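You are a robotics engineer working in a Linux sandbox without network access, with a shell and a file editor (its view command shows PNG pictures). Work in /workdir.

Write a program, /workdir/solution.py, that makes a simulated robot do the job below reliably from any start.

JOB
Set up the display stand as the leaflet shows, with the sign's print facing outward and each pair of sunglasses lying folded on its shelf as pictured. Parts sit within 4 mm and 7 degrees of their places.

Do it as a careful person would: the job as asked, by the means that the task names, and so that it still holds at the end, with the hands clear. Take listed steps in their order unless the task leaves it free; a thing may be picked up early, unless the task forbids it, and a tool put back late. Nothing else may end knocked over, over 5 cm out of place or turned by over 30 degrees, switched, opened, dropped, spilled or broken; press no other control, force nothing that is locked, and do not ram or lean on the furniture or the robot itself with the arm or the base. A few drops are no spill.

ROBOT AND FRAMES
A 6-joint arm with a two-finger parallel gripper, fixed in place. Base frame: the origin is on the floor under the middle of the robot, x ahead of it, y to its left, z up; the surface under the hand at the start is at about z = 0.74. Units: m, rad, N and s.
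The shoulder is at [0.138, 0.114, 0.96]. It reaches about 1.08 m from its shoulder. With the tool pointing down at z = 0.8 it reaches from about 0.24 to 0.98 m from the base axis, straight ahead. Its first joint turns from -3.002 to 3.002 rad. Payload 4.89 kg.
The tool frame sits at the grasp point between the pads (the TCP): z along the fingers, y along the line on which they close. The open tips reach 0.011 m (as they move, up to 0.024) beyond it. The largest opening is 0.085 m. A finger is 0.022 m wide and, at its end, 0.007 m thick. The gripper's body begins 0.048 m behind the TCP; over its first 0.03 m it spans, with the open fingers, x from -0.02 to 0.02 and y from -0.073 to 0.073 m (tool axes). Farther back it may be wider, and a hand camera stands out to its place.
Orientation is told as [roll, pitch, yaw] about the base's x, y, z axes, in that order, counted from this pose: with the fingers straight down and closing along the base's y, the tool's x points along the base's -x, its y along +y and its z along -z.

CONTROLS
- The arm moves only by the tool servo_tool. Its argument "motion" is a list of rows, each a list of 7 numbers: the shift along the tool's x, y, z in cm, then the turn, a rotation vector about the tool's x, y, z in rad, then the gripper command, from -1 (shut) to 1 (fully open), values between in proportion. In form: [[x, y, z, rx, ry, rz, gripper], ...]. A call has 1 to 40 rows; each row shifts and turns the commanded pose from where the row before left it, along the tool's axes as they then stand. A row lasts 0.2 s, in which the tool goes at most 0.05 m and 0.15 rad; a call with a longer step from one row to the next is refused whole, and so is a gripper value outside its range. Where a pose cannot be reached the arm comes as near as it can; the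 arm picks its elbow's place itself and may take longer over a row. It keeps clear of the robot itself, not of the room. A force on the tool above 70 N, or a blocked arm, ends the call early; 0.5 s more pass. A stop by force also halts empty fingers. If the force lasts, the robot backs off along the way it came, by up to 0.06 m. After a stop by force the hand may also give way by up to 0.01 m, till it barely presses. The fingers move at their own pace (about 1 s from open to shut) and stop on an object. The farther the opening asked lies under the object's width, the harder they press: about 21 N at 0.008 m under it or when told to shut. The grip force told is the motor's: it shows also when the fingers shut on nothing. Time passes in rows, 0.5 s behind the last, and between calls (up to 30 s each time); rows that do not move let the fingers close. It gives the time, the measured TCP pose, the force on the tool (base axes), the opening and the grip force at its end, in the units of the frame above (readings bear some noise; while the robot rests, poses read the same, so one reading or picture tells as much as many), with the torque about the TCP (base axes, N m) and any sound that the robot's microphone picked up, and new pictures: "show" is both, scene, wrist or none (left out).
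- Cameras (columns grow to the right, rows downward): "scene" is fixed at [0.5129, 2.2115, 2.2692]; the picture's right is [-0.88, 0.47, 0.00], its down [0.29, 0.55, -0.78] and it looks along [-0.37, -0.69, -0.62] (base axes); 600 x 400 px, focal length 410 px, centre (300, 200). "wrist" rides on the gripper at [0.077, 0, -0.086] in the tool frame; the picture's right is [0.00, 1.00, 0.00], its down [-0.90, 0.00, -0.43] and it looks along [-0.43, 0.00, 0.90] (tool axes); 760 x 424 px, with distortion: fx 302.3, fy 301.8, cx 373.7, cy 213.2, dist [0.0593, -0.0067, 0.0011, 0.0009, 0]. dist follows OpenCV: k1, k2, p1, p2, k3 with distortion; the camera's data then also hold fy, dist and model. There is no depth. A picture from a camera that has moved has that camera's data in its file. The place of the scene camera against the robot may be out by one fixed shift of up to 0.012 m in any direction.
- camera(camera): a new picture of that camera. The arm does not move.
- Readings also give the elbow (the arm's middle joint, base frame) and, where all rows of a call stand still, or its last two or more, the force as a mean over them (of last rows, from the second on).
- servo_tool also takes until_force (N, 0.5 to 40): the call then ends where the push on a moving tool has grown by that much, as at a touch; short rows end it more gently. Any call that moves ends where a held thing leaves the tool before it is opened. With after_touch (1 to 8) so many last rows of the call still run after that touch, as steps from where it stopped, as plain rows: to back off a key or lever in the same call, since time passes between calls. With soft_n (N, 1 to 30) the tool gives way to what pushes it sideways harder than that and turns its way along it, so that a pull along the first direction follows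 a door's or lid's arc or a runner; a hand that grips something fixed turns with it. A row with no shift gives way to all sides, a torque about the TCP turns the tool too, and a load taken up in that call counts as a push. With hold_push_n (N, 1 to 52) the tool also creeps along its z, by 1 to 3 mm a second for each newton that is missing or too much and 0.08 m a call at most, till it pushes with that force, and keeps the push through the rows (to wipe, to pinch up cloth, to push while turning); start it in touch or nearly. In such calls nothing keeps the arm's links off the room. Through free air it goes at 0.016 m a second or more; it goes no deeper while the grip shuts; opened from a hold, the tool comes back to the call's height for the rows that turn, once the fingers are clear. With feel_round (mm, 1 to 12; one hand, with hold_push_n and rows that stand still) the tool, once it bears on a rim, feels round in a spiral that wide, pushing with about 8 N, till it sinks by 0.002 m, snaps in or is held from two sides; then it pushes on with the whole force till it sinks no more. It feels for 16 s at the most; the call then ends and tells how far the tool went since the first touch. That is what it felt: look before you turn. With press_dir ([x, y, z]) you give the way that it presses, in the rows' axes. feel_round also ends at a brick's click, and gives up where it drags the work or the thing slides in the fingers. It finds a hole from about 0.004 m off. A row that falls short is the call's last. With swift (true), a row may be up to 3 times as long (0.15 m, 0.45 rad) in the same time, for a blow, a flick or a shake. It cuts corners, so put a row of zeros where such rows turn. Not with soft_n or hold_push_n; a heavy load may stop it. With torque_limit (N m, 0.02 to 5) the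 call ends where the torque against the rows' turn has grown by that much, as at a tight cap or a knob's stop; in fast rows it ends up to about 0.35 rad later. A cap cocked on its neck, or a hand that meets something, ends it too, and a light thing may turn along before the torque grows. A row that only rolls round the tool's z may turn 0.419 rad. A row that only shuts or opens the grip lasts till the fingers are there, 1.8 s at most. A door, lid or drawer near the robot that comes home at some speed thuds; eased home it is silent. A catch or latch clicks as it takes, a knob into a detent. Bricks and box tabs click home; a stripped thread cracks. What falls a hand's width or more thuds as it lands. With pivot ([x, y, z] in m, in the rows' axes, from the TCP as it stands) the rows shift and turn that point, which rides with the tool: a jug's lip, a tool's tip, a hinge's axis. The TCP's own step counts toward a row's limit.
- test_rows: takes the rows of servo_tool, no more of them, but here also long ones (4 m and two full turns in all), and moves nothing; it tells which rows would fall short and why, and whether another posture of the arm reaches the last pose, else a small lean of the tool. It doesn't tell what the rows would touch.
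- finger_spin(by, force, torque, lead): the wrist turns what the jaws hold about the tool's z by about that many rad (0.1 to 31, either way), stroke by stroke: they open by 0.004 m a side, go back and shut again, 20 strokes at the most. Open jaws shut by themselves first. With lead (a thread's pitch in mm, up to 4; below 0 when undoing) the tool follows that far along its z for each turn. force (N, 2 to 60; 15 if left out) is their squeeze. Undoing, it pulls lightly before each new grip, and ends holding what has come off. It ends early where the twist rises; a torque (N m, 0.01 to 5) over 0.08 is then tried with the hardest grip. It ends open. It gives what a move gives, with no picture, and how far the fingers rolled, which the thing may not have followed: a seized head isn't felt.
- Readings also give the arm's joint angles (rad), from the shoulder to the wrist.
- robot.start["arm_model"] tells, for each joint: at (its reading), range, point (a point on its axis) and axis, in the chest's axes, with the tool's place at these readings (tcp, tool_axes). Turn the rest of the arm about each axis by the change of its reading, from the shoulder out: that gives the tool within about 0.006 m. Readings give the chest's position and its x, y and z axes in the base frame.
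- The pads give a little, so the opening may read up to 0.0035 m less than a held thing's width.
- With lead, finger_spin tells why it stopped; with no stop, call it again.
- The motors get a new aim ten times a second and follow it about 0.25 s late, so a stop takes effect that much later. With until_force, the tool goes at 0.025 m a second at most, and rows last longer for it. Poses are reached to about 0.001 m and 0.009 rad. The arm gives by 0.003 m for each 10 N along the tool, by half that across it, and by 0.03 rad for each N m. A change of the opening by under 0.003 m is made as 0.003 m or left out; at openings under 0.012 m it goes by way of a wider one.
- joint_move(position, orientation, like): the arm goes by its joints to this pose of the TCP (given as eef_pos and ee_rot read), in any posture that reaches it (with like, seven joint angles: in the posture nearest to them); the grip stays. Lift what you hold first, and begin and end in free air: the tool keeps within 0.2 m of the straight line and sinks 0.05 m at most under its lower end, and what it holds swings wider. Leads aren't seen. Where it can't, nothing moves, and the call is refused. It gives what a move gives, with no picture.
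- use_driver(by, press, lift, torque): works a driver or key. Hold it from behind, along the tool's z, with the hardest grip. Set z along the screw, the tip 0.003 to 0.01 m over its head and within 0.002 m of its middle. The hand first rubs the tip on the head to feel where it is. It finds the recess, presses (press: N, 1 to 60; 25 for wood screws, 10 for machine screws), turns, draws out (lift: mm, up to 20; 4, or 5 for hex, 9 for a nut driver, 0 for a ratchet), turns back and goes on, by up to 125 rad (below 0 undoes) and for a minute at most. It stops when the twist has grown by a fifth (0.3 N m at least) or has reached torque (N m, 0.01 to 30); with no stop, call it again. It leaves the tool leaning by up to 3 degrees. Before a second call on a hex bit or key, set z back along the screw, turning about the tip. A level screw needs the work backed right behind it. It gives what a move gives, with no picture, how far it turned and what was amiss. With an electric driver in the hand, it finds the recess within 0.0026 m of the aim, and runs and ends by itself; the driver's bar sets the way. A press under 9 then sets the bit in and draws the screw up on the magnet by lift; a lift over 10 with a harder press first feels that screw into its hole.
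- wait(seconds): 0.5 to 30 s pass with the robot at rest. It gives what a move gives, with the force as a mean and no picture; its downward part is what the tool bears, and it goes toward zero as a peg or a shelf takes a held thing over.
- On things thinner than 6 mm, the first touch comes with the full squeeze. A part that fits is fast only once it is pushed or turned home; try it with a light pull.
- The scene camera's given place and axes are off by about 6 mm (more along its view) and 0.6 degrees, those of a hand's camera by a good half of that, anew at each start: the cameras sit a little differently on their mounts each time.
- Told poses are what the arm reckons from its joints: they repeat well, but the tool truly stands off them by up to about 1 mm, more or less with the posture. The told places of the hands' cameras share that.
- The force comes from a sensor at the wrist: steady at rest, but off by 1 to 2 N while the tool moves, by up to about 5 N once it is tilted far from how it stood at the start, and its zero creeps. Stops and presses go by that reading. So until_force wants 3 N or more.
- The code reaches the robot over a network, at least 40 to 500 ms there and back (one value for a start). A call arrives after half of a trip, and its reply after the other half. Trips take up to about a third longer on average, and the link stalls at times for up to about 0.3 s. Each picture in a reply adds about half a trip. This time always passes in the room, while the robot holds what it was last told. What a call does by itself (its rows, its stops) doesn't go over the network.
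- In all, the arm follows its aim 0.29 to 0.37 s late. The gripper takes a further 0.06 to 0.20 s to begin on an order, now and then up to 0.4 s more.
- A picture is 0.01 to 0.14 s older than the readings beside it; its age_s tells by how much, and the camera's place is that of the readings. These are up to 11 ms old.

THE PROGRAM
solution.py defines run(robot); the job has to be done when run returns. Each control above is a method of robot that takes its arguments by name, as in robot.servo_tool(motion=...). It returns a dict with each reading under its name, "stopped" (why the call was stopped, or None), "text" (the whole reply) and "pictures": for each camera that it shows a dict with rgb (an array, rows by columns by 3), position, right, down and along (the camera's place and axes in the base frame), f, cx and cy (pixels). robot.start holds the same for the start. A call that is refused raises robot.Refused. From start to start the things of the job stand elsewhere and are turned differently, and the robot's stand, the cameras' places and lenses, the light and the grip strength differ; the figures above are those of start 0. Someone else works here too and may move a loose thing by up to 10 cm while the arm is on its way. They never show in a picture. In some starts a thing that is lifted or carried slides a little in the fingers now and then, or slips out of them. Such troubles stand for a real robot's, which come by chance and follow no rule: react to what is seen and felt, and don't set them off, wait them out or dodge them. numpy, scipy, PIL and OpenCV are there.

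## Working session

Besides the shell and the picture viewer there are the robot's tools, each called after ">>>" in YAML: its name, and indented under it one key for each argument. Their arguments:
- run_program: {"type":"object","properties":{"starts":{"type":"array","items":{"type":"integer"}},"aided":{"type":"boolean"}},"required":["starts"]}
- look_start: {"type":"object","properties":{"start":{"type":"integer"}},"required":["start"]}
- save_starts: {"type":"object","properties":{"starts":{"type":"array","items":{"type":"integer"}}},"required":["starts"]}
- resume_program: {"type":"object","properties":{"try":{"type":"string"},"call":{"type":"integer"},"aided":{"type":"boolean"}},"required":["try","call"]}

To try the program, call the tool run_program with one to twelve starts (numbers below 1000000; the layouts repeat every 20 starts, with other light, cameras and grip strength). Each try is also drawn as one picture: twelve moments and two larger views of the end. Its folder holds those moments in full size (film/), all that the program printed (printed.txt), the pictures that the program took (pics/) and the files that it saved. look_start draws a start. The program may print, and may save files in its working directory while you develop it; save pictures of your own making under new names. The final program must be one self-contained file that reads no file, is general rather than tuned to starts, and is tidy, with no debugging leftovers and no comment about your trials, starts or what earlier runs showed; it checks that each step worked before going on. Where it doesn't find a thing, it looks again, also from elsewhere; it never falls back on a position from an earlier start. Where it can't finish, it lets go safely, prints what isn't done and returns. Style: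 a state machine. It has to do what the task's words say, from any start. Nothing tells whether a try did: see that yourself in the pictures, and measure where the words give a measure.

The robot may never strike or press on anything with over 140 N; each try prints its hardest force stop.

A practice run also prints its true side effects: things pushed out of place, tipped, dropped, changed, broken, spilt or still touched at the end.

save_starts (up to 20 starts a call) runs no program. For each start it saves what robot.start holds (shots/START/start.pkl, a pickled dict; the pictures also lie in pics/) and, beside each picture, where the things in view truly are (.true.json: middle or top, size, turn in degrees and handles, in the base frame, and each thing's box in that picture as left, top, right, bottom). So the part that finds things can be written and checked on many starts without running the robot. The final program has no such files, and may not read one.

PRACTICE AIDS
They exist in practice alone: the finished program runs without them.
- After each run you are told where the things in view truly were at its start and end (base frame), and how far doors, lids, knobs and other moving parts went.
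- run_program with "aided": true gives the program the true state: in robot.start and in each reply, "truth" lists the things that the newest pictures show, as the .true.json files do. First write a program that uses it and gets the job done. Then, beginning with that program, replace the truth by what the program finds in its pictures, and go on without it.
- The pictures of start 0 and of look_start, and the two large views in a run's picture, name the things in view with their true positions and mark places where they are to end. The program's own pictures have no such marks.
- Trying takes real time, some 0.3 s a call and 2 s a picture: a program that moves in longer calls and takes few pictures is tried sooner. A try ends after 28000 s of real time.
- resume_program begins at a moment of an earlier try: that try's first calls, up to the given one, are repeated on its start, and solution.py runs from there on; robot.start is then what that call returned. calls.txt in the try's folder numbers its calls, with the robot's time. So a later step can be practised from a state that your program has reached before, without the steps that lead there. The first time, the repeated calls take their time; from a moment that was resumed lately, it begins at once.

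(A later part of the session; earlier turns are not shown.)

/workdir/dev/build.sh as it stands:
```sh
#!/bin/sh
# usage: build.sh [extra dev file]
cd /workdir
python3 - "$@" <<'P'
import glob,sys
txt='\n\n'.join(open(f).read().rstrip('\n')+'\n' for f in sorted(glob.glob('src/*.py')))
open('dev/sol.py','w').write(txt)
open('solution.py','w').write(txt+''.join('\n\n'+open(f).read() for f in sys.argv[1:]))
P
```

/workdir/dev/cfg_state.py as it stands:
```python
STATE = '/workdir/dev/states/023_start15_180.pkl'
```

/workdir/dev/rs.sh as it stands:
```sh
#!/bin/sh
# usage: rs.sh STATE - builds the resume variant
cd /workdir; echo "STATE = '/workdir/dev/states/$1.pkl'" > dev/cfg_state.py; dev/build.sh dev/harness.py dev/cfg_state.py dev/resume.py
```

```bash
cd /workdir && cut -c1-200 runs/030_start15/log.txt
```

```text
  0 calibrated
 10 stand      base     q0.80 s0.52 d[-0.1  0.4 -0. ] r[0.  0.  0.1] E[-0.3 -0.1  0.1] 0 t0 
 10 found      yellow su q1.00 s0.99 at [ 0.292  -0.4379  0.7602] yaw -45.4 E[-0.  -0.2  0.1] 1 t83 merit 0.74 slant 84
 10 plan       yellow su -88 6.2
 13 near       yellow su q0.89 s1.00 d[0.4 0.  0.1] r[ 0.5 -0.2  0. ] E[ 0.2 -0.3  0.4] 1 t83 
 15 near       yellow su q0.82 s1.00 d[-0.3  0.1  1.4] r[ 0.  -0.2  0. ] E[-0.1 -1.6  0.5] 1 t83 
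 17 between    yellow su q0.81 s1.00 d[-0.1  0.   0.2] r[-0.2 -0.4 -0. ] E[-0.2 -1.9  0.5] 1 t83 
 18 gripped    yellow su (0.0043, 30.5, [-0.4, -0.1, 0.9])
 20 landing    yellow su (array([0.739, 0.072, 0.761]), -88, 1)
 23 landed     yellow su (np.float64(3.2), [-0.5, -0.3, 1.3])
 35 found      yellow su q0.99 s0.99 at [0.7394 0.0702 0.76  ] yaw -14.6 E[0.4 0.1 0.3] 0 t83 merit 0.66 slant 84
 35 plan       yellow su -88 10.0
 38 nudged     yellow su 
 48 found      yellow su q1.00 s1.00 at [0.7291 0.0368 0.7568] yaw -12.8 E[ 0.1 -0.2 -1.2] 0 t1 merit 0.84 slant 0
 48 plan       yellow su None 0.1
 51 near       yellow su q1.00 s0.64 d[ 0.1 -0.1  1. ] r[-0.  -0.  -0.2] E[ 0.2 -0.2 -0.3] 0 t1 
 53 near       yellow su q0.92 s1.00 d[0.1 0.1 0.1] r[-0.   0.   0.1] E[ 0.3 -0.1 -0.2] 0 t1 
 55 between    yellow su q0.92 s1.00 d[-0.2 -0.   0.4] r[ 0. -0.  0.] E[ 0.2 -0.2  0.2] 0 t1 
 56 gripped    yellow su (0.0412, 33.2, [0.0, 0.6, 0.6])
 59 held       yellow su q0.98 s0.67 d[ 0.3  0.1 -0.4] r[-1.3  0.2  0.3] E[-0.3  0.1  0.3] 0 t1 
 61 held       yellow su q0.98 s0.67 d[ 0.3  0.2 -0.5] r[-1.8  0.3  0.3] E[-1.   0.3  0.3] 0 t2 
 61 stand      base     q0.78 s0.14 d[-0.3 -0.2  0.4] r[0.  0.  0.8] E[-0.3 -0.5  0.4] 1 t0 
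 63 down       yellow su (np.float64(0.7), [-0.7, 0.5, 0.3], False)
 66 stand      base     q0.81 s0.31 d[ 0.4  0.2 -0. ] r[ 0.   0.  -0.7] E[-0.2 -0.   0.4] 0 t0 
 66 placed     yellow su q1.00 s1.00 d[ 0.1 -1.8  0.5] r[1.  1.6 0.1] E[-0.9  0.4  1. ] 0 t1 
```

```bash
cd /workdir; dev/rs.sh 023_start12_348
```

```text
(no output)
```

>>> resume_program:
  try: "023_start12"
  call: 348
  aided: true

```text
start 12: the program ran to its end; ended at 1026 s after 92 calls; force stops 0; side effects: none; picture: runs/031_start12/film.png
truly, at the start (base frame, m): walnut display base middle [0.521, -0.24, 0.754], turned -31.0 degrees; white display shelf middle [0.605, 0.003, 0.756], turned -135.0 degrees; yellow sunglasses middle [0.344, -0.484, 0.763], turned -140.0 degrees; medium brass post middle [0.752, 0.033, 0.787], turned -135.0 degrees; white display shelf middle [0.664, -0.056, 0.756], turned -135.0 degrees; teal sunglasses middle [0.293, -0.42, 0.765], turned -141.0 degrees; tall brass post middle [0.811, -0.026, 0.805], turned -135.0 degrees; white display shelf middle [0.723, -0.115, 0.756], turned -135.0 degrees; pink sunglasses middle [0.239, -0.356, 0.763], turned -140.0 degrees; black name sign middle [0.198, -0.497, 0.776], turned 129.0 degrees; pink sunglasses inner arm middle [0.249, -0.361, 0.752], turned to -0.0 degrees (shut 0.0, open 86.0); sample tray middle [0.269, -0.439, 0.749], turned -141.0 degrees; teal sunglasses outer arm middle [0.293, -0.433, 0.748], turned to -0.0 degrees (shut 0.0, open 86.0); teal sunglasses inner arm middle [0.305, -0.423, 0.752], turned to -0.0 degrees (shut 0.0, open 86.0); yellow sunglasses inner arm middle [0.354, -0.49, 0.752], turned to -0.0 degrees (shut 0.0, open 86.0); yellow sunglasses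 outer arm middle [0.348, -0.494, 0.748], turned to 0.7 degrees (shut 0.0, open 86.0)
truly, at the end (base frame, m): walnut display base middle [0.523, -0.239, 0.754], turned -32.0 degrees; white display shelf middle [0.461, -0.259, 0.803], turned 148.0 degrees; yellow sunglasses middle [0.492, -0.281, 0.811], turned -17.0 degrees; white display shelf middle [0.572, -0.265, 0.829], turned -32.0 degrees; teal sunglasses middle [0.57, -0.271, 0.857], turned -32.0 degrees; white display shelf middle [0.506, -0.161, 0.864], turned 148.0 degrees; pink sunglasses middle [0.24, -0.356, 0.763], turned -140.0 degrees; black name sign middle [0.547, -0.326, 0.779], turned -32.0 degrees; teal sunglasses outer arm middle [0.582, -0.267, 0.84], turned to -0.0 degrees (shut 0.0, open 86.0); teal sunglasses inner arm middle [0.569, -0.258, 0.844], turned to -0.0 degrees (shut 0.0, open 86.0); yellow sunglasses inner arm middle [0.494, -0.266, 0.814], turned to -0.0 degrees (shut 0.0, open 86.0); yellow sunglasses outer arm middle [0.499, -0.264, 0.808], turned to 0.8 degrees (shut 0.0, open 86.0); display leaflet middle [0.652, -0.475, 0.873], turned -138.0 degrees; post tray middle [0.685, -0.035, 0.751], turned -135.0 degrees; sample tray middle [0.27, -0.439, 0.749], turned -141.0 degrees
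truly, parts that move: pink sunglasses inner arm turns from 0 (shut) to 86 (open) degrees: -0 at the start, -0 to -0 on the way, -0 at the end; teal sunglasses outer arm turns from 0 (shut) to 86 (open) degrees: -0 at the start, -0 to 6.1 on the way, -0 at the end; teal sunglasses inner arm turns from 0 (shut) to 86 (open) degrees: -0 at the start, -0 to 0.3 on the way, -0 at the end; yellow sunglasses inner arm turns from 0 (shut) to 86 (open) degrees: -0 at the start, -0 to -0 on the way, -0 at the end; yellow sunglasses outer arm turns from 0 (shut) to 86 (open) degrees: 0.7 at the start, 0.7 to 0.8 on the way, 0.8 at the end; pink sunglasses outer arm turns from 0 (shut) to 86 (open) degrees: 0.7 at the start, 0.7 to 0.7 on the way, 0.7 at the end
```

```bash
cd /workdir && cut -c1-200 runs/031_start12/log.txt; dev/rs.sh 017_start1_373
```

```text
  0 calibrated
 10 stand      base     q0.54 s0.53 d[-0.4  0.1 -0.1] r[ 0.  0. -0.] E[ 0.3  0.1 -0.6] -0 t0 
 10 found      teal sung q0.94 s0.94 at [ 0.5601 -0.4019  0.7617] yaw -146.5 E[-1.5  0.2 -0.2] -0 t92 merit 0.71 slant 92
 10 plan       teal sung -88 6.3
 13 near       teal sung q0.65 s0.71 d[-2.7 -1.5  0.3] r[-0.7 -0.5 -0.7] E[ 1.5  0.  -0.5] -1 t92 
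 15 near       teal sung q0.62 s0.70 d[-1.  -0.2  1.1] r[-1.8 -2.9  2.6] E[ 2.5 -1.1 -0.9] 1 t92 
 17 between    teal sung q0.70 s0.68 d[ 1.8  0.5 -1.2] r[ 3.   0.8 -0.8] E[ 0.7  0.1 -0.4] 1 t92 
 19 gripped    teal sung (0.005, 27.6, [0.0, -1.9, 2.3])
 21 landing    teal sung (array([ 0.349, -0.716,  0.761]), -88, 1)
 24 landed     teal sung (np.float64(1.2), [-1.2, -2.6, 1.0])
 36 found      teal sung q0.97 s1.00 at [ 0.3509 -0.7169  0.7626] yaw 103.8 E[ 1.  -0.6 -0.2] -0 t92 merit 0.80 slant 92
 36 plan       teal sung -88 10.0
 39 nudged     teal sung 
 49 found      teal sung q1.00 s1.00 at [ 0.3998 -0.706   0.7592] yaw 98.6 E[ 0.   0.2 -0.8] -0 t0 merit 0.92 slant 0
 49 plan       teal sung 0 9.0
 52 near       teal sung q1.00 s0.50 d[0.1 0.1 0.4] r[ 0.  -0.   0.2] E[ 0.1  0.1 -0.4] -0 t0 
 54 near       teal sung q0.99 s0.78 d[-0.1 -0.  -0.1] r[-0.   0.  -0.3] E[ 0.1  0.2 -0.5] -1 t0 
 56 between    teal sung q0.97 s0.78 d[-0.   0.1  0.1] r[-0. -0.  0.] E[ 0.2  0.2 -0.4] -1 t0 
 57 gripped    teal sung (0.0403, 30.0, [2.3, 1.1, -0.5])
 59 landing    teal sung (array([ 0.349, -0.716,  0.76 ]), 0, 1)
 61 landed     teal sung (np.float64(-0.2), [1.0, 2.9, -0.1])
 73 found      teal sung q1.00 s1.00 at [ 0.3486 -0.7151  0.7589] yaw 40.8 E[ 0.4 -0.5 -1.1] -0 t0 merit 0.93 slant 0
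 73 plan       teal sung None 1.4
 76 near       teal sung q1.00 s1.00 d[-0.3 -0.3  1. ] r[-0.  -0.   0.1] E[-0.1 -0.5 -0.1] -0 t0 
 78 near       teal sung q0.98 s1.00 d[0.1 0.  0.1] r[ 0.  0. -0.] E[ 0.  -0.5 -0. ] -0 t0 
 80 between    teal sung q0.95 s1.00 d[-0.   0.  -0.1] r[ 0. -0.  0.] E[-0.  -0.5 -0.1] -0 t0 
 81 gripped    teal sung (0.0403, 29.3, [-0.4, 0.1, -0.7])
 84 held       teal sung q0.98 s0.80 d[ 0.2  1.  -0.1] r[-1.2 -1.  -0.8] E[-0.3  0.2  0.2] 0 t0 
 86 held       teal sung q0.82 s0.78 d[-0.3  3.2  0.7] r[-10.8  -0.8   1.5] E[-0.1  0.8 -0.2] -0 t8 
 86 stand      base     q0.56 s0.20 d[-0.9  0.8  0.1] r[ 0.   0.  -0.2] E[ 0.5  0.  -0.5] 1 t0 
 88 down       teal sung (np.float64(3.3), [-0.9, -1.1, 0.4], True)
 89 down       teal sung (np.float64(3.2), [-1.1, -1.4, 0.4], True)
 92 stand      base     q0.64 s0.25 d[ 0.2 -0.3  0. ] r[0.  0.  0.1] E[ 0.8 -0.1 -0.5] 1 t0 
 92 placed     teal sung q1.00 s1.00 d[-0.3 -1.3 -0.1] r[ 1.  -0.1 -0.4] E[-0.   0.9 -0. ] 0 t0 
```

>>> resume_program:
  try: "017_start1"
  call: 373
  aided: true

```text
start 1: the program ran to its end; ended at 1112 s after 77 calls; force stops 0; side effects: none; picture: runs/032_start1/film.png
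truly, at the start (base frame, m): walnut display base middle [0.521, -0.223, 0.754], turned 126.0 degrees; short brass post middle [0.734, 0.069, 0.77], turned -134.0 degrees; white display shelf middle [0.647, -0.02, 0.756], turned -134.0 degrees; yellow sunglasses middle [0.363, -0.536, 0.763], turned -145.0 degrees; medium brass post middle [0.794, 0.011, 0.787], turned -134.0 degrees; white display shelf middle [0.707, -0.078, 0.756], turned -134.0 degrees; teal sunglasses middle [0.317, -0.469, 0.765], turned -145.0 degrees; tall brass post middle [0.853, -0.046, 0.805], turned -134.0 degrees; white display shelf middle [0.766, -0.136, 0.756], turned -134.0 degrees; pink sunglasses middle [0.268, -0.4, 0.763], turned -145.0 degrees; black name sign middle [0.216, -0.538, 0.776], turned 125.0 degrees; post tray middle [0.727, -0.057, 0.751], turned -134.0 degrees; display leaflet middle [0.693, -0.513, 0.873], turned -137.0 degrees
truly, at the end (base frame, m): walnut display base middle [0.52, -0.223, 0.754], turned 126.0 degrees; white display shelf middle [0.594, -0.239, 0.794], turned 126.0 degrees; yellow sunglasses middle [0.597, -0.236, 0.82], turned 126.0 degrees; medium brass post middle [0.705, -0.059, 0.77], turned -51.0 degrees; white display shelf middle [0.707, -0.077, 0.756], turned -134.0 degrees; teal sunglasses middle [0.329, -0.473, 0.765], turned -130.0 degrees; tall brass post middle [0.506, -0.302, 0.808], turned -144.0 degrees; white display shelf middle [0.507, -0.302, 0.864], turned 126.0 degrees; pink sunglasses middle [0.268, -0.399, 0.763], turned -146.0 degrees; yellow sunglasses inner arm middle [0.591, -0.245, 0.809], turned to -0.0 degrees (shut 0.0, open 86.0); post tray middle [0.728, -0.056, 0.751], turned -134.0 degrees; display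 leaflet middle [0.693, -0.513, 0.873], turned -137.0 degrees; teal sunglasses inner arm middle [0.341, -0.474, 0.752], turned to -0.0 degrees (shut 0.0, open 86.0); brown sample box right lid wing middle [0.538, -0.275, 0.531], turned to 0.0 degrees (shut 90.0, open 0.0); pink sunglasses inner arm middle [0.276, -0.406, 0.752], turned to -0.0 degrees (shut 0.0, open 86.0); pink sunglasses outer arm middle [0.271, -0.409, 0.748], turned to 0.7 degrees (shut 0.0, open 86.0)
truly, parts that move: yellow sunglasses outer arm turns from 0 (shut) to 86 (open) degrees: 0.7 at the start, 0.6 to 10.6 on the way, 0.7 at the end; brown sample box right lid wing turns from 90 (shut) to 0 (open) degrees: 0 at the start, 0 to 0 on the way, 0 at the end; brown sample box right side turns from 90 (shut) to 0 (open) degrees: 0 at the start, 0 to 0 on the way, 0 at the end; brown sample box back wall turns from 90 (shut) to 0 (open) degrees: -0 at the start, -0 to -0 on the way, -0 at the end; brown sample box lid turns from 90 (shut) to 0 (open) degrees: 0 at the start, 0 to 0 on the way, 0 at the end; yellow sunglasses inner arm turns from 0 (shut) to 86 (open) degrees: -0 at the start, -0 to 0.1 on the way, -0 at the end; pink sunglasses inner arm turns from 0 (shut) to 86 (open) degrees: -0 at the start, -0 to -0 on the way, -0 at the end; pink sunglasses outer arm turns from 0 (shut) to 86 (open) degrees: 0.7 at the start, 0.7 to 0.7 on the way, 0.7 at the end
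```

```bash
cd /workdir && cut -c1-200 runs/032_start1/log.txt
```

```text
  0 calibrated
 10 stand      base     q0.91 s0.61 d[-0.3 -0.3  0. ] r[ 0.  0. -0.] E[ 0.6 -0.7 -0.3] 0 t0 
 10 found      yellow su q1.00 s0.73 at [ 0.5884 -0.4134  0.7431] yaw -113.1 E[-0.3  0.5  1.1] -0 t161 merit 0.81 slant 161
 10 plan       yellow su 161 8.0
 13 near       yellow su q1.00 s0.47 d[-0.2  0.3 -0.7] r[-0.  -0.   0.2] E[-0.5  0.5  1.8] 0 t161 
 15 near       yellow su q0.96 s0.48 d[-0.3  0.   0.2] r[ 0.   0.  -0.1] E[-0.4  0.8  1.8] -0 t161 
 17 between    yellow su q0.96 s0.48 d[-0.  0. -0.] r[-0.  -0.  -0.1] E[-0.4  0.9  1.8] -0 t161 
 18 gripped    yellow su (0.0096, 32.6, [-0.4, -1.1, 2.5])
 20 landing    yellow su (array([ 0.509, -0.442,  0.745]), 161, 1)
 22 landed     yellow su (np.float64(3.9), [-0.8, -0.7, 1.0])
 34 found      yellow su q0.96 s0.75 at [ 0.5002 -0.4494  0.7456] yaw -139.9 E[-0.4  1.4  1.1] 0 t161 merit 0.70 slant 155
 34 plan       yellow su 0 1.5
 37 near       yellow su q1.00 s0.72 d[ 1.  -0.2 -0.8] r[-1.1 -1.   0.1] E[-1.   0.4  1.4] 0 t161 
 39 near       yellow su q0.97 s0.73 d[-0.1 -0.3 -0.3] r[-0.6 -0.7  0. ] E[-0.7  0.1  1.7] 0 t161 
 41 between    yellow su q0.94 s0.73 d[-0.2 -0.1  0.2] r[ 0.1 -0.1 -0. ] E[-0.5  0.3  1.5] 0 t161 
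 42 gripped    yellow su (0.0435, 33.3, [1.1, -2.3, 2.5])
 44 landing    yellow su (array([ 0.397, -0.73 ,  0.758]), 0, 9)
 46 landed     yellow su (np.float64(0.4), [0.8, -0.6, 3.0])
 47 laid       yellow su 
 59 found      yellow su q1.00 s1.00 at [ 0.3869 -0.7323  0.7581] yaw 94.6 E[ 0.6 -0.9  0.1] 1 t1 merit 0.80 slant 0
 59 plan       yellow su None 0.1
 62 near       yellow su q1.00 s0.72 d[-0.   0.5 -0.3] r[ 0.  -0.   0.4] E[ 1.1 -0.9 -0.2] 1 t1 
 64 near       yellow su q0.96 s1.00 d[ 0.  -0.   0.2] r[-0.  -0.  -0.3] E[ 1.1 -1.  -0. ] 1 t1 
 66 between    yellow su q0.93 s1.00 d[0.  0.1 0. ] r[-0. -0. -0.] E[ 1.2 -1.  -0. ] 1 t1 
 67 gripped    yellow su (0.0413, 32.0, [-0.7, -0.8, 0.5])
 70 held       yellow su q1.00 s0.69 d[-0.4  0.1  0.2] r[ 1.3 -2.   0.2] E[ 0.8 -0.2  0.3] 0 t1 
 72 held       yellow su q0.95 s0.69 d[-0.3  0.1  0. ] r[ 1.3 -1.7  0.2] E[ 0.8 -0.7  0.6] 0 t1 
 72 stand      base     q0.98 s0.27 d[ 0.5 -0.3  0.3] r[ 0.   0.  -0.1] E[ 0. -1. -0.] 0 t0 
 74 down       yellow su (np.float64(-0.1), [-1.3, -1.0, 0.7], False)
 77 stand      base     q0.93 s0.42 d[-0.1 -0.2 -0.1] r[ 0.  0. -0.] E[-0.1 -0.8 -0.1] 0 t0 
 77 placed     yellow su q1.00 s1.00 d[0.9 0.  0.4] r[0.7 0.  0.1] E[ 0.9 -0.5  0.3] 0 t1 
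```

```bash
cd /workdir; dev/rs.sh 023_start4_293
```

```text
(no output)
```

>>> resume_program:
  try: "023_start4"
  call: 293
  aided: true

```text
start 4: the program ran to its end; ended at 937 s after 105 calls; force stops 0; side effects: none; picture: runs/033_start4/film.png
truly, at the start (base frame, m): walnut display base middle [0.496, -0.254, 0.754], turned 121.0 degrees; short brass post middle [0.694, 0.091, 0.77], turned -135.0 degrees; white display shelf middle [0.574, -0.024, 0.756], turned 53.0 degrees; yellow sunglasses middle [0.339, -0.478, 0.763], turned -144.0 degrees; medium brass post middle [0.752, 0.033, 0.787], turned -135.0 degrees; white display shelf middle [0.664, -0.056, 0.756], turned -135.0 degrees; teal sunglasses middle [0.292, -0.412, 0.765], turned -144.0 degrees; tall brass post middle [0.811, -0.026, 0.805], turned -135.0 degrees; white display shelf middle [0.723, -0.115, 0.756], turned -135.0 degrees; pink sunglasses middle [0.242, -0.344, 0.763], turned -144.0 degrees; black name sign middle [0.193, -0.483, 0.776], turned 126.0 degrees; post tray middle [0.685, -0.035, 0.751], turned -135.0 degrees; display leaflet middle [0.719, -0.447, 0.873], turned -136.0 degrees
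truly, at the end (base frame, m): walnut display base middle [0.496, -0.254, 0.754], turned 121.0 degrees; white display shelf middle [0.475, -0.332, 0.864], turned -59.0 degrees; yellow sunglasses middle [0.571, -0.272, 0.82], turned 121.0 degrees; white display shelf middle [0.568, -0.276, 0.794], turned 121.0 degrees; teal sunglasses middle [0.292, -0.412, 0.765], turned -144.0 degrees; tall brass post middle [0.475, -0.331, 0.808], turned -149.0 degrees; white display shelf middle [0.471, -0.219, 0.833], turned 122.0 degrees; pink sunglasses middle [0.242, -0.344, 0.763], turned -144.0 degrees; black name sign middle [0.515, -0.165, 0.779], turned 121.0 degrees; yellow sunglasses inner arm middle [0.564, -0.28, 0.809], turned to -0.0 degrees (shut 0.0, open 86.0); yellow sunglasses outer arm middle [0.561, -0.275, 0.805], turned to 0.6 degrees (shut 0.0, open 86.0); display leaflet middle [0.719, -0.447, 0.873], turned -136.0 degrees; post tray middle [0.685, -0.035, 0.751], turned -135.0 degrees; teal sunglasses inner arm middle [0.304, -0.415, 0.752], turned to -0.0 degrees (shut 0.0, open 86.0); teal sunglasses outer arm middle [0.291, -0.424, 0.748], turned to -0.0 degrees (shut 0.0, open 86.0); pink sunglasses inner arm middle [0.251, -0.35, 0.752], turned to -0.0 degrees (shut 0.0, open 86.0)
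truly, parts that move: yellow sunglasses outer arm turns from 0 (shut) to 86 (open) degrees: 0.7 at the start, 0 to 16.6 on the way, 0.6 at the end; yellow sunglasses inner arm turns from 0 (shut) to 86 (open) degrees: -0 at the start, -0 to 0.1 on the way, -0 at the end; pink sunglasses outer arm turns from 0 (shut) to 86 (open) degrees: 0.7 at the start, 0.7 to 0.7 on the way, 0.7 at the end; teal sunglasses inner arm turns from 0 (shut) to 86 (open) degrees: -0 at the start, -0 to -0 on the way, -0 at the end; teal sunglasses outer arm turns from 0 (shut) to 86 (open) degrees: -0 at the start, -0 to -0 on the way, -0 at the end; pink sunglasses inner arm turns from 0 (shut) to 86 (open) degrees: -0 at the start, -0 to -0 on the way, -0 at the end
```

```bash
cd /workdir && cut -c1-200 runs/033_start4/log.txt; dev/rs.sh 024_start22_160
```

```text
  0 calibrated
 10 stand      base     q0.76 s0.62 d[-0.3 -0.3  0.2] r[ 0.  0. -0.] E[0.3 0.2 1. ] -0 t0 
 10 found      yellow su q0.91 s0.70 at [ 0.5577 -0.4195  0.7447] yaw 50.3 E[ 0.1  1.1 -0.4] 0 t161 merit 0.68 slant 161
 10 plan       yellow su 161 31.5
 19 stand      base     q0.74 s0.40 d[ 0.2  0.3 -0.2] r[ 0.  0. -0.] E[ 0.4 -0.1  0.8] -0 t0 
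 19 found      yellow su q0.98 s0.75 at [ 0.5578 -0.4192  0.7436] yaw 50.2 E[0.4 0.6 0.6] 0 t161 merit 0.75 slant 161
 19 plan       yellow su 161 32.2
 28 stand      base     q0.77 s0.40 d[ 0.1 -0.   0. ] r[0. 0. 0.] E[ 0.4 -0.2  0.8] -0 t0 
 28 found      yellow su q0.97 s0.77 at [ 0.5579 -0.4192  0.7435] yaw 50.2 E[0.4 0.6 0.8] 0 t161 merit 0.74 slant 161
 28 plan       yellow su 161 32.0
 37 stand      base     q0.77 s0.40 d[-0.1  0.1  0.2] r[ 0.   0.  -0.1] E[ 0.5 -0.1  1.1] -0 t0 
 37 found      yellow su q0.97 s0.75 at [ 0.5577 -0.4191  0.744 ] yaw 50.2 E[0.3 0.6 0.2] 0 t161 merit 0.73 slant 161
 37 plan       yellow su 161 31.9
 40 near       yellow su q0.86 s0.44 d[-0.4 -0.3  0.5] r[-0. -0. -0.] E[-0.1  0.7 -0.3] 0 t161 
 42 near       yellow su q0.91 s0.44 d[-0.1 -0.   0. ] r[ 0.  0. -0.] E[-0.2  0.6 -0.3] 0 t161 
 44 between    yellow su q0.94 s0.44 d[-0.1 -0.1 -0.2] r[0. 0. 0.] E[-0.3  0.6 -0.2] 0 t161 
 45 gripped    yellow su (0.0076, 21.6, [3.3, 0.2, 5.0])
 46 way out    yellow su [-0.00772741 -0.00207055  0.        ]
 48 landing    yellow su (array([ 0.404, -0.649,  0.745]), 161, 1)
 50 landed     yellow su (np.float64(2.8), [0.3, 0.3, 1.5])
 62 found      yellow su q0.97 s0.75 at [ 0.4008 -0.6487  0.744 ] yaw 12.9 E[0.6 0.8 0.3] -0 t161 merit 0.75 slant 161
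 62 plan       yellow su 0 1.9
 65 near       yellow su q0.98 s0.69 d[-0.5  0.1 -0.4] r[-0.  -0.  -0.1] E[0.2 0.5 0.6] -0 t161 
 67 near       yellow su q0.99 s0.72 d[-0.2 -0.1  0.3] r[ 0. -0. -0.] E[0.  0.6 0.4] -0 t161 
 69 between    yellow su q0.99 s0.72 d[-0.  -0.1  0.1] r[ 0.  0. -0.] E[-0.   0.8  0.4] -0 t161 
 70 gripped    yellow su (0.0439, 21.9, [1.3, 1.2, 0.3])
 72 landing    yellow su (array([ 0.388, -0.665,  0.758]), 0, 9)
 74 landed     yellow su (np.float64(-0.4), [0.0, -1.6, 2.1])
 75 laid       yellow su 
 87 found      yellow su q1.00 s1.00 at [ 0.3893 -0.6723  0.7576] yaw -58.4 E[-0.5  0.6 -0.4] -0 t1 merit 0.83 slant 0
 87 plan       yellow su None 0.6
 90 near       yellow su q0.98 s0.64 d[0.  0.  0.7] r[-0.   0.  -0.1] E[-0.5  0.6  0.3] -0 t1 
 92 near       yellow su q0.90 s1.00 d[-0.2  0.1  0.2] r[0. 0. 0.] E[-0.7  0.5  0.5] -0 t1 
 94 between    yellow su q0.89 s1.00 d[-0.1  0.   0.1] r[-0. -0.  0.] E[-0.7  0.4  0.6] -0 t1 
 95 gripped    yellow su (0.041, 21.2, [0.2, 0.2, 0.4])
 98 held       yellow su q0.91 s0.72 d[ 0.4  0.7 -0.5] r[-1.7  0.2 -0.5] E[-1.3  0.6  0.9] -0 t1 
100 held       yellow su q0.94 s0.73 d[0.4 0.7 0.3] r[-4.8  0.8 -0.5] E[-0.5  0.2  1.6] -0 t3 
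100 stand      base     q0.80 s0.16 d[-0.2 -0.5 -0.3] r[0.  0.  0.1] E[0.2 0.2 0.8] -0 t0 
102 down       yellow su (np.float64(0.1), [0.1, 0.3, 2.9], False)
105 stand      base     q0.91 s0.33 d[-0.5  0.3 -0.1] r[ 0.  0. -0.] E[0.7 0.5 0.7] -0 t0 
105 placed     yellow su q1.00 s1.00 d[ 0.4 -0.9  0.5] r[ 0.8  0.9 -0.1] E[-0.3  0.1  0.8] -0 t1 
```

>>> resume_program:
  try: "024_start22"
  call: 160
  aided: true

```text
start 22: the program ran to its end; ended at 671 s after 133 calls; force stops 0; side effects: none; picture: runs/034_start22/film.png
truly, at the start (base frame, m): walnut display base middle [0.503, -0.185, 0.754], turned 14.0 degrees; short brass post middle [0.729, 0.127, 0.77], turned -135.0 degrees; white display shelf middle [0.631, 0.042, 0.756], turned -157.0 degrees; yellow sunglasses middle [0.376, -0.458, 0.763], turned -134.0 degrees; medium brass post middle [0.788, 0.068, 0.787], turned -135.0 degrees; white display shelf middle [0.699, -0.021, 0.756], turned -135.0 degrees; teal sunglasses middle [0.318, -0.4, 0.765], turned -134.0 degrees; tall brass post middle [0.846, 0.009, 0.805], turned -135.0 degrees; white display shelf middle [0.758, -0.079, 0.756], turned -135.0 degrees; pink sunglasses middle [0.258, -0.342, 0.763], turned -134.0 degrees; black name sign middle [0.233, -0.487, 0.776], turned 136.0 degrees; post tray middle [0.721, 0.001, 0.751], turned -135.0 degrees
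truly, at the end (base frame, m): walnut display base middle [0.503, -0.184, 0.754], turned 14.0 degrees; white display shelf middle [0.461, -0.247, 0.794], turned -166.0 degrees; yellow sunglasses middle [0.377, -0.458, 0.763], turned -134.0 degrees; white display shelf middle [0.556, -0.167, 0.829], turned -166.0 degrees; teal sunglasses middle [0.318, -0.4, 0.765], turned -134.0 degrees; tall brass post middle [0.435, -0.142, 0.808], turned 104.0 degrees; white display shelf middle [0.435, -0.142, 0.864], turned -166.0 degrees; pink sunglasses middle [0.258, -0.342, 0.763], turned -134.0 degrees; black name sign middle [0.583, -0.229, 0.779], turned 14.0 degrees; teal sunglasses inner arm middle [0.33, -0.402, 0.752], turned to -0.0 degrees (shut 0.0, open 86.0); sample tray middle [0.297, -0.422, 0.749], turned -134.0 degrees; post tray middle [0.721, 0.001, 0.751], turned -135.0 degrees; yellow sunglasses outer arm middle [0.381, -0.467, 0.748], turned to 0.7 degrees (shut 0.0, open 86.0); display leaflet middle [0.698, -0.418, 0.873], turned -144.0 degrees
truly, parts that move: teal sunglasses inner arm turns from 0 (shut) to 86 (open) degrees: -0 at the start, -0 to -0 on the way, -0 at the end; teal sunglasses outer arm turns from 0 (shut) to 86 (open) degrees: -0 at the start, -0 to -0 on the way, -0 at the end; yellow sunglasses outer arm turns from 0 (shut) to 86 (open) degrees: 0.7 at the start, 0.7 to 0.7 on the way, 0.7 at the end; pink sunglasses inner arm turns from 0 (shut) to 86 (open) degrees: -0 at the start, -0 to -0 on the way, -0 at the end; pink sunglasses outer arm turns from 0 (shut) to 86 (open) degrees: 0.7 at the start, 0.7 to 0.7 on the way, 0.7 at the end; yellow sunglasses inner arm turns from 0 (shut) to 86 (open) degrees: -0 at the start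, -0 to -0 on the way, -0 at the end
```

```bash
cd /workdir && cut -c1-200 runs/034_start22/log.txt; dev/rs.sh 023_start12_130
```

```text
  0 calibrated
 10 stand      base     q0.90 s0.57 d[ 0.2 -0.1  0.1] r[0. 0. 0.] E[ 0.2 -0.4 -0.2] 0 t0 
 10 found      sh-tall p q0.96 s1.00 at [ 0.5825 -0.1171  0.7786] yaw 22.6 E[ 0.5 -0.3 -0.4] -0 t0 merit 0.80 slant 0
 10 plan       sh-tall p 0 4.4
 13 near       sh-tall p q0.97 s0.64 d[-0.6  0.1 -0.4] r[-0.   0.  -0.3] E[-0.   0.  -0.8] -1 t0 
 15 near       sh-tall p q0.88 s0.61 d[-4.8 -1.6  0.7] r[0.  0.  0.1] E[-5.   0.3 -0.2] -1 t0 
 17 between    sh-tall p q0.75 s0.68 d[-0.1 -0.  -0. ] r[-0. -0.  0.] E[-5.1  0.4 -0.2] -1 t0 
 18 plan       sh-tall p 0 24.8
 28 stand      base     q0.87 s0.55 d[0.  0.1 0.1] r[0. 0. 0.] E[ 0.2 -0.3 -0.1] 0 t0 
 28 found      sh-tall p q0.99 s1.00 at [ 0.5824 -0.117   0.7793] yaw 22.6 E[ 0.4 -0.2  0.3] -0 t0 merit 0.82 slant 0
 28 plan       sh-tall p 0 4.5
 31 near       sh-tall p q0.97 s0.64 d[-0.1  0.1 -0.8] r[ 0.  -0.  -0.1] E[ 0.3 -0.  -0.5] -1 t0 
 33 near       sh-tall p q0.89 s0.61 d[-4.8 -1.7  0.5] r[0.  0.  0.1] E[-4.8  0.2  0. ] -0 t0 
 35 between    sh-tall p q0.77 s0.67 d[-0.1 -0.  -0.2] r[-0.  0.  0.] E[-4.9  0.3 -0.2] -0 t0 
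 36 plan       sh-tall p 0 24.4
 38 near       sh-tall p q0.97 s0.64 d[ 0.3 -0.1 -0.8] r[-0. -0. -0.] E[-4.5  0.1 -0.8] -0 t0 
 40 near       sh-tall p q0.89 s0.64 d[-0.5  0.1  0.5] r[0. 0. 0.] E[-4.9  0.3 -0.3] -0 t0 
 42 between    sh-tall p q0.77 s0.68 d[ 0.2 -0.1 -0.4] r[-0. -0.  0.] E[-4.8  0.2 -0.6] -0 t0 
 43 plan       sh-tall p 0 25.0
 45 near       sh-tall p q0.97 s0.64 d[ 0.7 -0.  -0.4] r[-0.  -0.  -0.1] E[-4.3  0.  -0.6] -1 t0 
 47 near       sh-tall p q0.89 s0.64 d[-0.4  0.1  0.4] r[0. 0. 0.] E[-4.6  0.2 -0.3] -0 t0 
 49 between    sh-tall p q0.77 s0.68 d[-0.2 -0.1 -0.1] r[-0.  0.  0.] E[-4.8  0.2 -0.4] -0 t0 
 50 plan       sh-tall p 0 25.0
 52 near       sh-tall p q0.97 s0.64 d[ 0.1 -0.3 -0.4] r[ 0. -0.  0.] E[-4.6 -0.2 -0.7] -0 t0 
 54 near       sh-tall p q0.89 s0.62 d[-0.5  0.1  0.5] r[0.  0.  0.1] E[-5.   0.1 -0.2] -0 t0 
 56 between    sh-tall p q0.75 s0.67 d[-0.1  0.  -0. ] r[-0. -0. -0.] E[-5.1  0.2 -0.2] -0 t0 
 57 plan       sh-tall p 0 24.9
 59 near       sh-tall p q0.94 s0.64 d[ 0.3  0.1 -0.6] r[-0.   0.  -0.1] E[-4.7  0.1 -0.8] -0 t0 
 61 near       sh-tall p q0.92 s0.64 d[0.2 0.1 0. ] r[-0. -0. -0.] E[-4.4  0.1 -0.8] -0 t0 
 63 between    sh-tall p q0.77 s0.67 d[-0.4  0.   0.2] r[-0.  0. -0.] E[-4.8  0.2 -0.6] -1 t0 
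 64 plan       sh-tall p 0 26.2
 74 stand      base     q0.87 s0.55 d[-0.1  0.1 -0.1] r[ 0.  0. -0.] E[ 0.2 -0.2 -0.2] 0 t0 
 74 found      sh-tall p q0.97 s1.00 at [ 0.5823 -0.1169  0.7791] yaw 22.5 E[ 0.3 -0.1  0.1] -0 t0 merit 0.81 slant 0
 74 plan       sh-tall p 0 4.5
 77 near       sh-tall p q0.97 s0.64 d[-0.1 -0.1 -0.7] r[ 0.  -0.  -0.1] E[ 0.2 -0.2 -0.6] -1 t0 
 79 near       sh-tall p q0.89 s0.61 d[-4.7 -1.6  0.7] r[-0.  -0.   0.1] E[-4.8  0.2  0.1] -0 t0 
 81 between    sh-tall p q0.75 s0.67 d[-0.1 -0.  -0.2] r[-0.  0. -0.] E[-4.9  0.2 -0.1] -0 t0 
 82 plan       sh-tall p 0 26.4
 84 near       sh-tall p q0.94 s0.64 d[ 0.3 -0.1 -0.7] r[ 0.   0.  -0.1] E[-4.5  0.  -0.7] -1 t0 
 86 near       sh-tall p q0.89 s0.64 d[-0.3  0.1  0.5] r[0.  0.  0.1] E[-4.8  0.3 -0.2] -0 t0 
 88 between    sh-tall p q0.76 s0.68 d[-0.1 -0.  -0.2] r[-0. -0. -0.] E[-4.8  0.3 -0.4] -1 t0 
 89 plan       sh-tall p 0 26.8
 92 near       sh-tall p q0.97 s0.64 d[ 0.4  0.  -0.4] r[-0. -0. -0.] E[-4.4  0.1 -0.6] -1 t0 
 94 near       sh-tall p q0.94 s0.64 d[-0.5  0.1  0.5] r[0. 0. 0.] E[-4.8  0.3 -0.1] -0 t0 
 96 between    sh-tall p q0.81 s0.68 d[-0.  -0.1 -0.3] r[-0.  0.  0.] E[-4.9  0.3 -0.4] -0 t0 
 97 gripped    sh-tall p (0.0479, 35.2, [1.4, 1.5, 0.9])
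 98 way out    sh-tall p [0.00621166 0.02318222 0.        ]
100 landing    sh-tall p (array([ 0.411, -0.677,  0.751]), 0, 1)
103 landed     sh-tall p (np.float64(3.2), [1.8, 1.6, 1.3])
115 found      sh-tall p q1.00 s1.00 at [ 0.4141 -0.6829  0.753 ] yaw 99.9 E[ 0.1 -0.2  2. ] -0 t0 merit 0.92 slant 0
115 plan       sh-tall p None 0.2
118 near       sh-tall p q0.92 s0.75 d[ 0.6  0.1 -2.7] r[0.  0.  0.3] E[ 0.  -0.7 -0.8] 0 t0 
120 near       sh-tall p q0.95 s1.00 d[-0.4 -0.   0.4] r[-0.  -0.  -0.3] E[ 0.1 -0.3 -0.4] -0 t0 
122 between    sh-tall p q0.96 s1.00 d[-0.1  0.   0. ] r[-0.  0. -0.] E[ 0.1 -0.3 -0.3] -0 t0 
123 gripped    sh-tall p (0.0479, 35.0, [1.0, 1.4, 0.9])
126 held       sh-tall p q1.00 s0.71 d[0.4 0.1 0.2] r[ 0.  -0.1  0. ] E[-0.1 -0.5 -0.4] -0 t0 
128 held       sh-tall p q0.79 s0.71 d[-0.1  0.2  2.8] r[-0.  -1.8 -0. ] E[-0.1 -0.5  1.9] 0 t0 
128   wide     sh-tall p q1.00 s0.71 d[ 0.2 -0.   5.2] r[ 0.1 -0.1  0.2] E[ 0.2 -0.3 -0.5] -0 t0 
128 stand      base     q0.92 s0.16 d[ 0.1  0.  -0.1] r[ 0.   0.  -0.3] E[ 0.3 -0.2 -0.3] -0 t0 
130 down       sh-tall p (np.float64(-0.2), [1.0, 1.0, 1.8], True)
133 stand      base     q0.94 s0.22 d[-0.  -0.2  0.2] r[0. 0. 0.] E[ 0.2 -0.4 -0. ] -0 t0 
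133 placed     sh-tall p q1.00 s1.00 d[ 0.1 -0.1 -0.6] r[-0.2 -0.3 -0. ] E[ 0.2 -0.2 -0.6] -0 t0 
```

>>> resume_program:
  try: "023_start12"
  call: 130
  aided: true

```text
start 12: the program ran to its end; ended at 520 s after 89 calls; force stops 0; side effects: none; picture: runs/035_start12/film.png
truly, at the start (base frame, m): walnut display base middle [0.521, -0.24, 0.754], turned -31.0 degrees; white display shelf middle [0.605, 0.003, 0.756], turned -135.0 degrees; yellow sunglasses middle [0.344, -0.484, 0.763], turned -140.0 degrees; medium brass post middle [0.752, 0.033, 0.787], turned -135.0 degrees; white display shelf middle [0.664, -0.056, 0.756], turned -135.0 degrees; teal sunglasses middle [0.293, -0.42, 0.765], turned -141.0 degrees; tall brass post middle [0.811, -0.026, 0.805], turned -135.0 degrees; white display shelf middle [0.723, -0.115, 0.756], turned -135.0 degrees; pink sunglasses middle [0.239, -0.356, 0.763], turned -140.0 degrees; black name sign middle [0.198, -0.497, 0.776], turned 129.0 degrees; pink sunglasses inner arm middle [0.249, -0.361, 0.752], turned to -0.0 degrees (shut 0.0, open 86.0); sample tray middle [0.269, -0.439, 0.749], turned -141.0 degrees; teal sunglasses outer arm middle [0.293, -0.433, 0.748], turned to -0.0 degrees (shut 0.0, open 86.0); teal sunglasses inner arm middle [0.305, -0.423, 0.752], turned to -0.0 degrees (shut 0.0, open 86.0); yellow sunglasses inner arm middle [0.354, -0.49, 0.752], turned to -0.0 degrees (shut 0.0, open 86.0); yellow sunglasses outer arm middle [0.348, -0.494, 0.748], turned to 0.7 degrees (shut 0.0, open 86.0)
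truly, at the end (base frame, m): walnut display base middle [0.523, -0.242, 0.754], turned -31.0 degrees; white display shelf middle [0.45, -0.256, 0.794], turned -31.0 degrees; yellow sunglasses middle [0.344, -0.484, 0.763], turned -140.0 degrees; medium brass post middle [0.573, -0.267, 0.79], turned -121.0 degrees; white display shelf middle [0.664, -0.056, 0.756], turned -135.0 degrees; teal sunglasses middle [0.293, -0.42, 0.765], turned -141.0 degrees; tall brass post middle [0.505, -0.163, 0.808], turned -121.0 degrees; white display shelf middle [0.723, -0.115, 0.756], turned -135.0 degrees; pink sunglasses middle [0.24, -0.356, 0.763], turned -140.0 degrees; black name sign middle [0.548, -0.328, 0.779], turned -31.0 degrees; teal sunglasses inner arm middle [0.305, -0.424, 0.752], turned to -0.0 degrees (shut 0.0, open 86.0); pink sunglasses outer arm middle [0.243, -0.365, 0.748], turned to 0.7 degrees (shut 0.0, open 86.0); teal sunglasses outer arm middle [0.293, -0.433, 0.748], turned to -0.0 degrees (shut 0.0, open 86.0); yellow sunglasses inner arm middle [0.354, -0.49, 0.752], turned to -0.0 degrees (shut 0.0, open 86.0); yellow sunglasses outer arm middle [0.348, -0.494, 0.748], turned to 0.7 degrees (shut 0.0, open 86.0); display leaflet middle [0.652, -0.475, 0.873], turned -138.0 degrees
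truly, parts that move: pink sunglasses inner arm turns from 0 (shut) to 86 (open) degrees: -0 at the start, -0 to -0 on the way, -0 at the end; teal sunglasses outer arm turns from 0 (shut) to 86 (open) degrees: -0 at the start, -0 to -0 on the way, -0 at the end; teal sunglasses inner arm turns from 0 (shut) to 86 (open) degrees: -0 at the start, -0 to -0 on the way, -0 at the end; yellow sunglasses inner arm turns from 0 (shut) to 86 (open) degrees: -0 at the start, -0 to -0 on the way, -0 at the end; yellow sunglasses outer arm turns from 0 (shut) to 86 (open) degrees: 0.7 at the start, 0.7 to 0.7 on the way, 0.7 at the end; pink sunglasses outer arm turns from 0 (shut) to 86 (open) degrees: 0.7 at the start, 0.7 to 0.7 on the way, 0.7 at the end
```

```bash
cd /workdir && cut -c1-200 runs/035_start12/log.txt
```

```text
  0 calibrated
 10 stand      base     q0.84 s0.70 d[-0.2  0.2  0. ] r[0. 0. 0.] E[0.4 0.1 0.2] 0 t0 
 10 found      sh-short  q0.90 s1.00 at [ 0.4898 -0.2322  0.7788] yaw 162.7 E[ 0.1 -0.2  0.2] -0 t180 merit 0.78 slant 180
 10 plan       sh-short  0 2.0
 12 !! None REACH
 13 near       sh-short  q1.00 s0.88 d[ 1.1  0.6 -1.3] r[ 0.  -0.   0.1] E[-0.8  0.7  1.6] -0 t180 
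 14 !! None REACH
 15 near       sh-short  q1.00 s0.88 d[ 0.9 -0.2 -1.8] r[-0. -0. -0.] E[-1.7  0.7  3.4] -0 t180 
 16 !! None REACH
 16 bumped     sh-short  
 17 plan       sh-short  180 6.4
 21 near       sh-short  q0.78 s0.94 d[-2.  -0.2  2.2] r[-0.  0. -0.] E[0.1 0.  1.2] -0 t180 
 23 near       sh-short  q0.74 s0.94 d[-0.3 -0.2  0.9] r[ 0. -0. -0.] E[ 0.3 -0.3  0.3] -0 t180 
 25 between    sh-short  q0.73 s0.94 d[0.  0.1 0.1] r[-0.   0.   0.1] E[ 0.3 -0.2  0.2] -0 t180 
 26 gripped    sh-short  (0.0202, 29.5, [-0.3, 0.3, 0.0])
 28 landing    sh-short  (array([ 0.349, -0.716,  0.751]), 180, 1)
 31 landed     sh-short  (np.float64(2.7), [-0.4, 0.4, -0.3])
 43 found      sh-short  q1.00 s1.00 at [ 0.3486 -0.7152  0.7519] yaw 159.9 E[-0.7  0.1 -0.9] -0 t180 merit 0.93 slant 180
 43 plan       sh-short  0 1.1
 46 near       sh-short  q0.91 s0.94 d[ 1.4 -0.7 -1.4] r[-0.  0.  0.] E[-2.3 -0.1  0.5] -0 t180 
 48 near       sh-short  q0.94 s1.00 d[-1.7  0.7  0.4] r[-0. -0. -0.] E[-0.4 -0.   0.1] -0 t180 
 50 between    sh-short  q0.94 s1.00 d[ 0.  -0.2 -0.1] r[ 0.  0. -0.] E[-0.5 -0.2  0.2] -0 t180 
 51 gripped    sh-short  (0.0479, 29.2, [-2.2, 5.7, 2.5])
 53 landing    sh-short  (array([ 0.349, -0.716,  0.751]), 0, 9)
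 55 landed     sh-short  (np.float64(0.3), [-5.0, 0.7, 2.5])
 56 laid       sh-short  
 68 found      sh-short  q0.97 s1.00 at [ 0.3483 -0.7164  0.7534] yaw 100.1 E[-0.4 -0.2  2.4] 0 t0 merit 0.90 slant 0
 68 plan       sh-short  None 0.1
 71 near       sh-short  q0.94 s0.75 d[ 0.8  0.2 -2.9] r[-0.   0.   0.3] E[-0.4 -1.  -0.4] 0 t0 
 73 near       sh-short  q0.96 s1.00 d[-0.6 -0.1  0.7] r[ 0.  -0.  -0.2] E[-0.4 -0.4  0.3] 0 t0 
 75 between    sh-short  q0.97 s1.00 d[-0.  -0.   0.2] r[-0. -0.  0.] E[-0.4 -0.4  0.5] 0 t0 
 76 gripped    sh-short  (0.0479, 29.4, [-0.4, -0.3, 0.0])
 79 held       sh-short  q1.00 s0.71 d[-0.   0.1  0.2] r[ 0.1 -0.2  0. ] E[ 0.4 -0.2  0.6] 0 t0 
 81 held       sh-short  q0.98 s0.71 d[-0.1  0.1  0.1] r[-0.  -0.1  0. ] E[-0.7 -0.5 -0.2] 0 t0 
 81 stand      base     q0.88 s0.15 d[ 0.7 -0.2 -0.4] r[0.  0.  0.1] E[ 1.2  0.3 -0.2] 0 t0 
 83 down       sh-short  (np.float64(12.9), [-0.1, 0.6, 0.2], True)
 84 down       sh-short  (np.float64(12.8), [-0.5, 0.1, 0.3], True)
 85 !! stopped in row 4: it sank and bears again, or is held from two sides; the commanded pose is now the measured one 
 85 felt       sh-short  ([-0.0004, 0.0003, -0.0127], True)
 86 down       sh-short  (np.float64(0.1), [-0.2, 0.0, -0.2], True)
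 89 stand      base     q0.93 s0.44 d[-0.1  0.1  0.1] r[ 0.   0.  -0.1] E[ 0.6  1.2 -0.2] 0 t0 
 89 placed     sh-short  q1.00 s1.00 d[ 0.2 -0.  -0.1] r[ 0.2 -0.1  0.2] E[ 0.2  0.1 -0.2] 0 t0 
```

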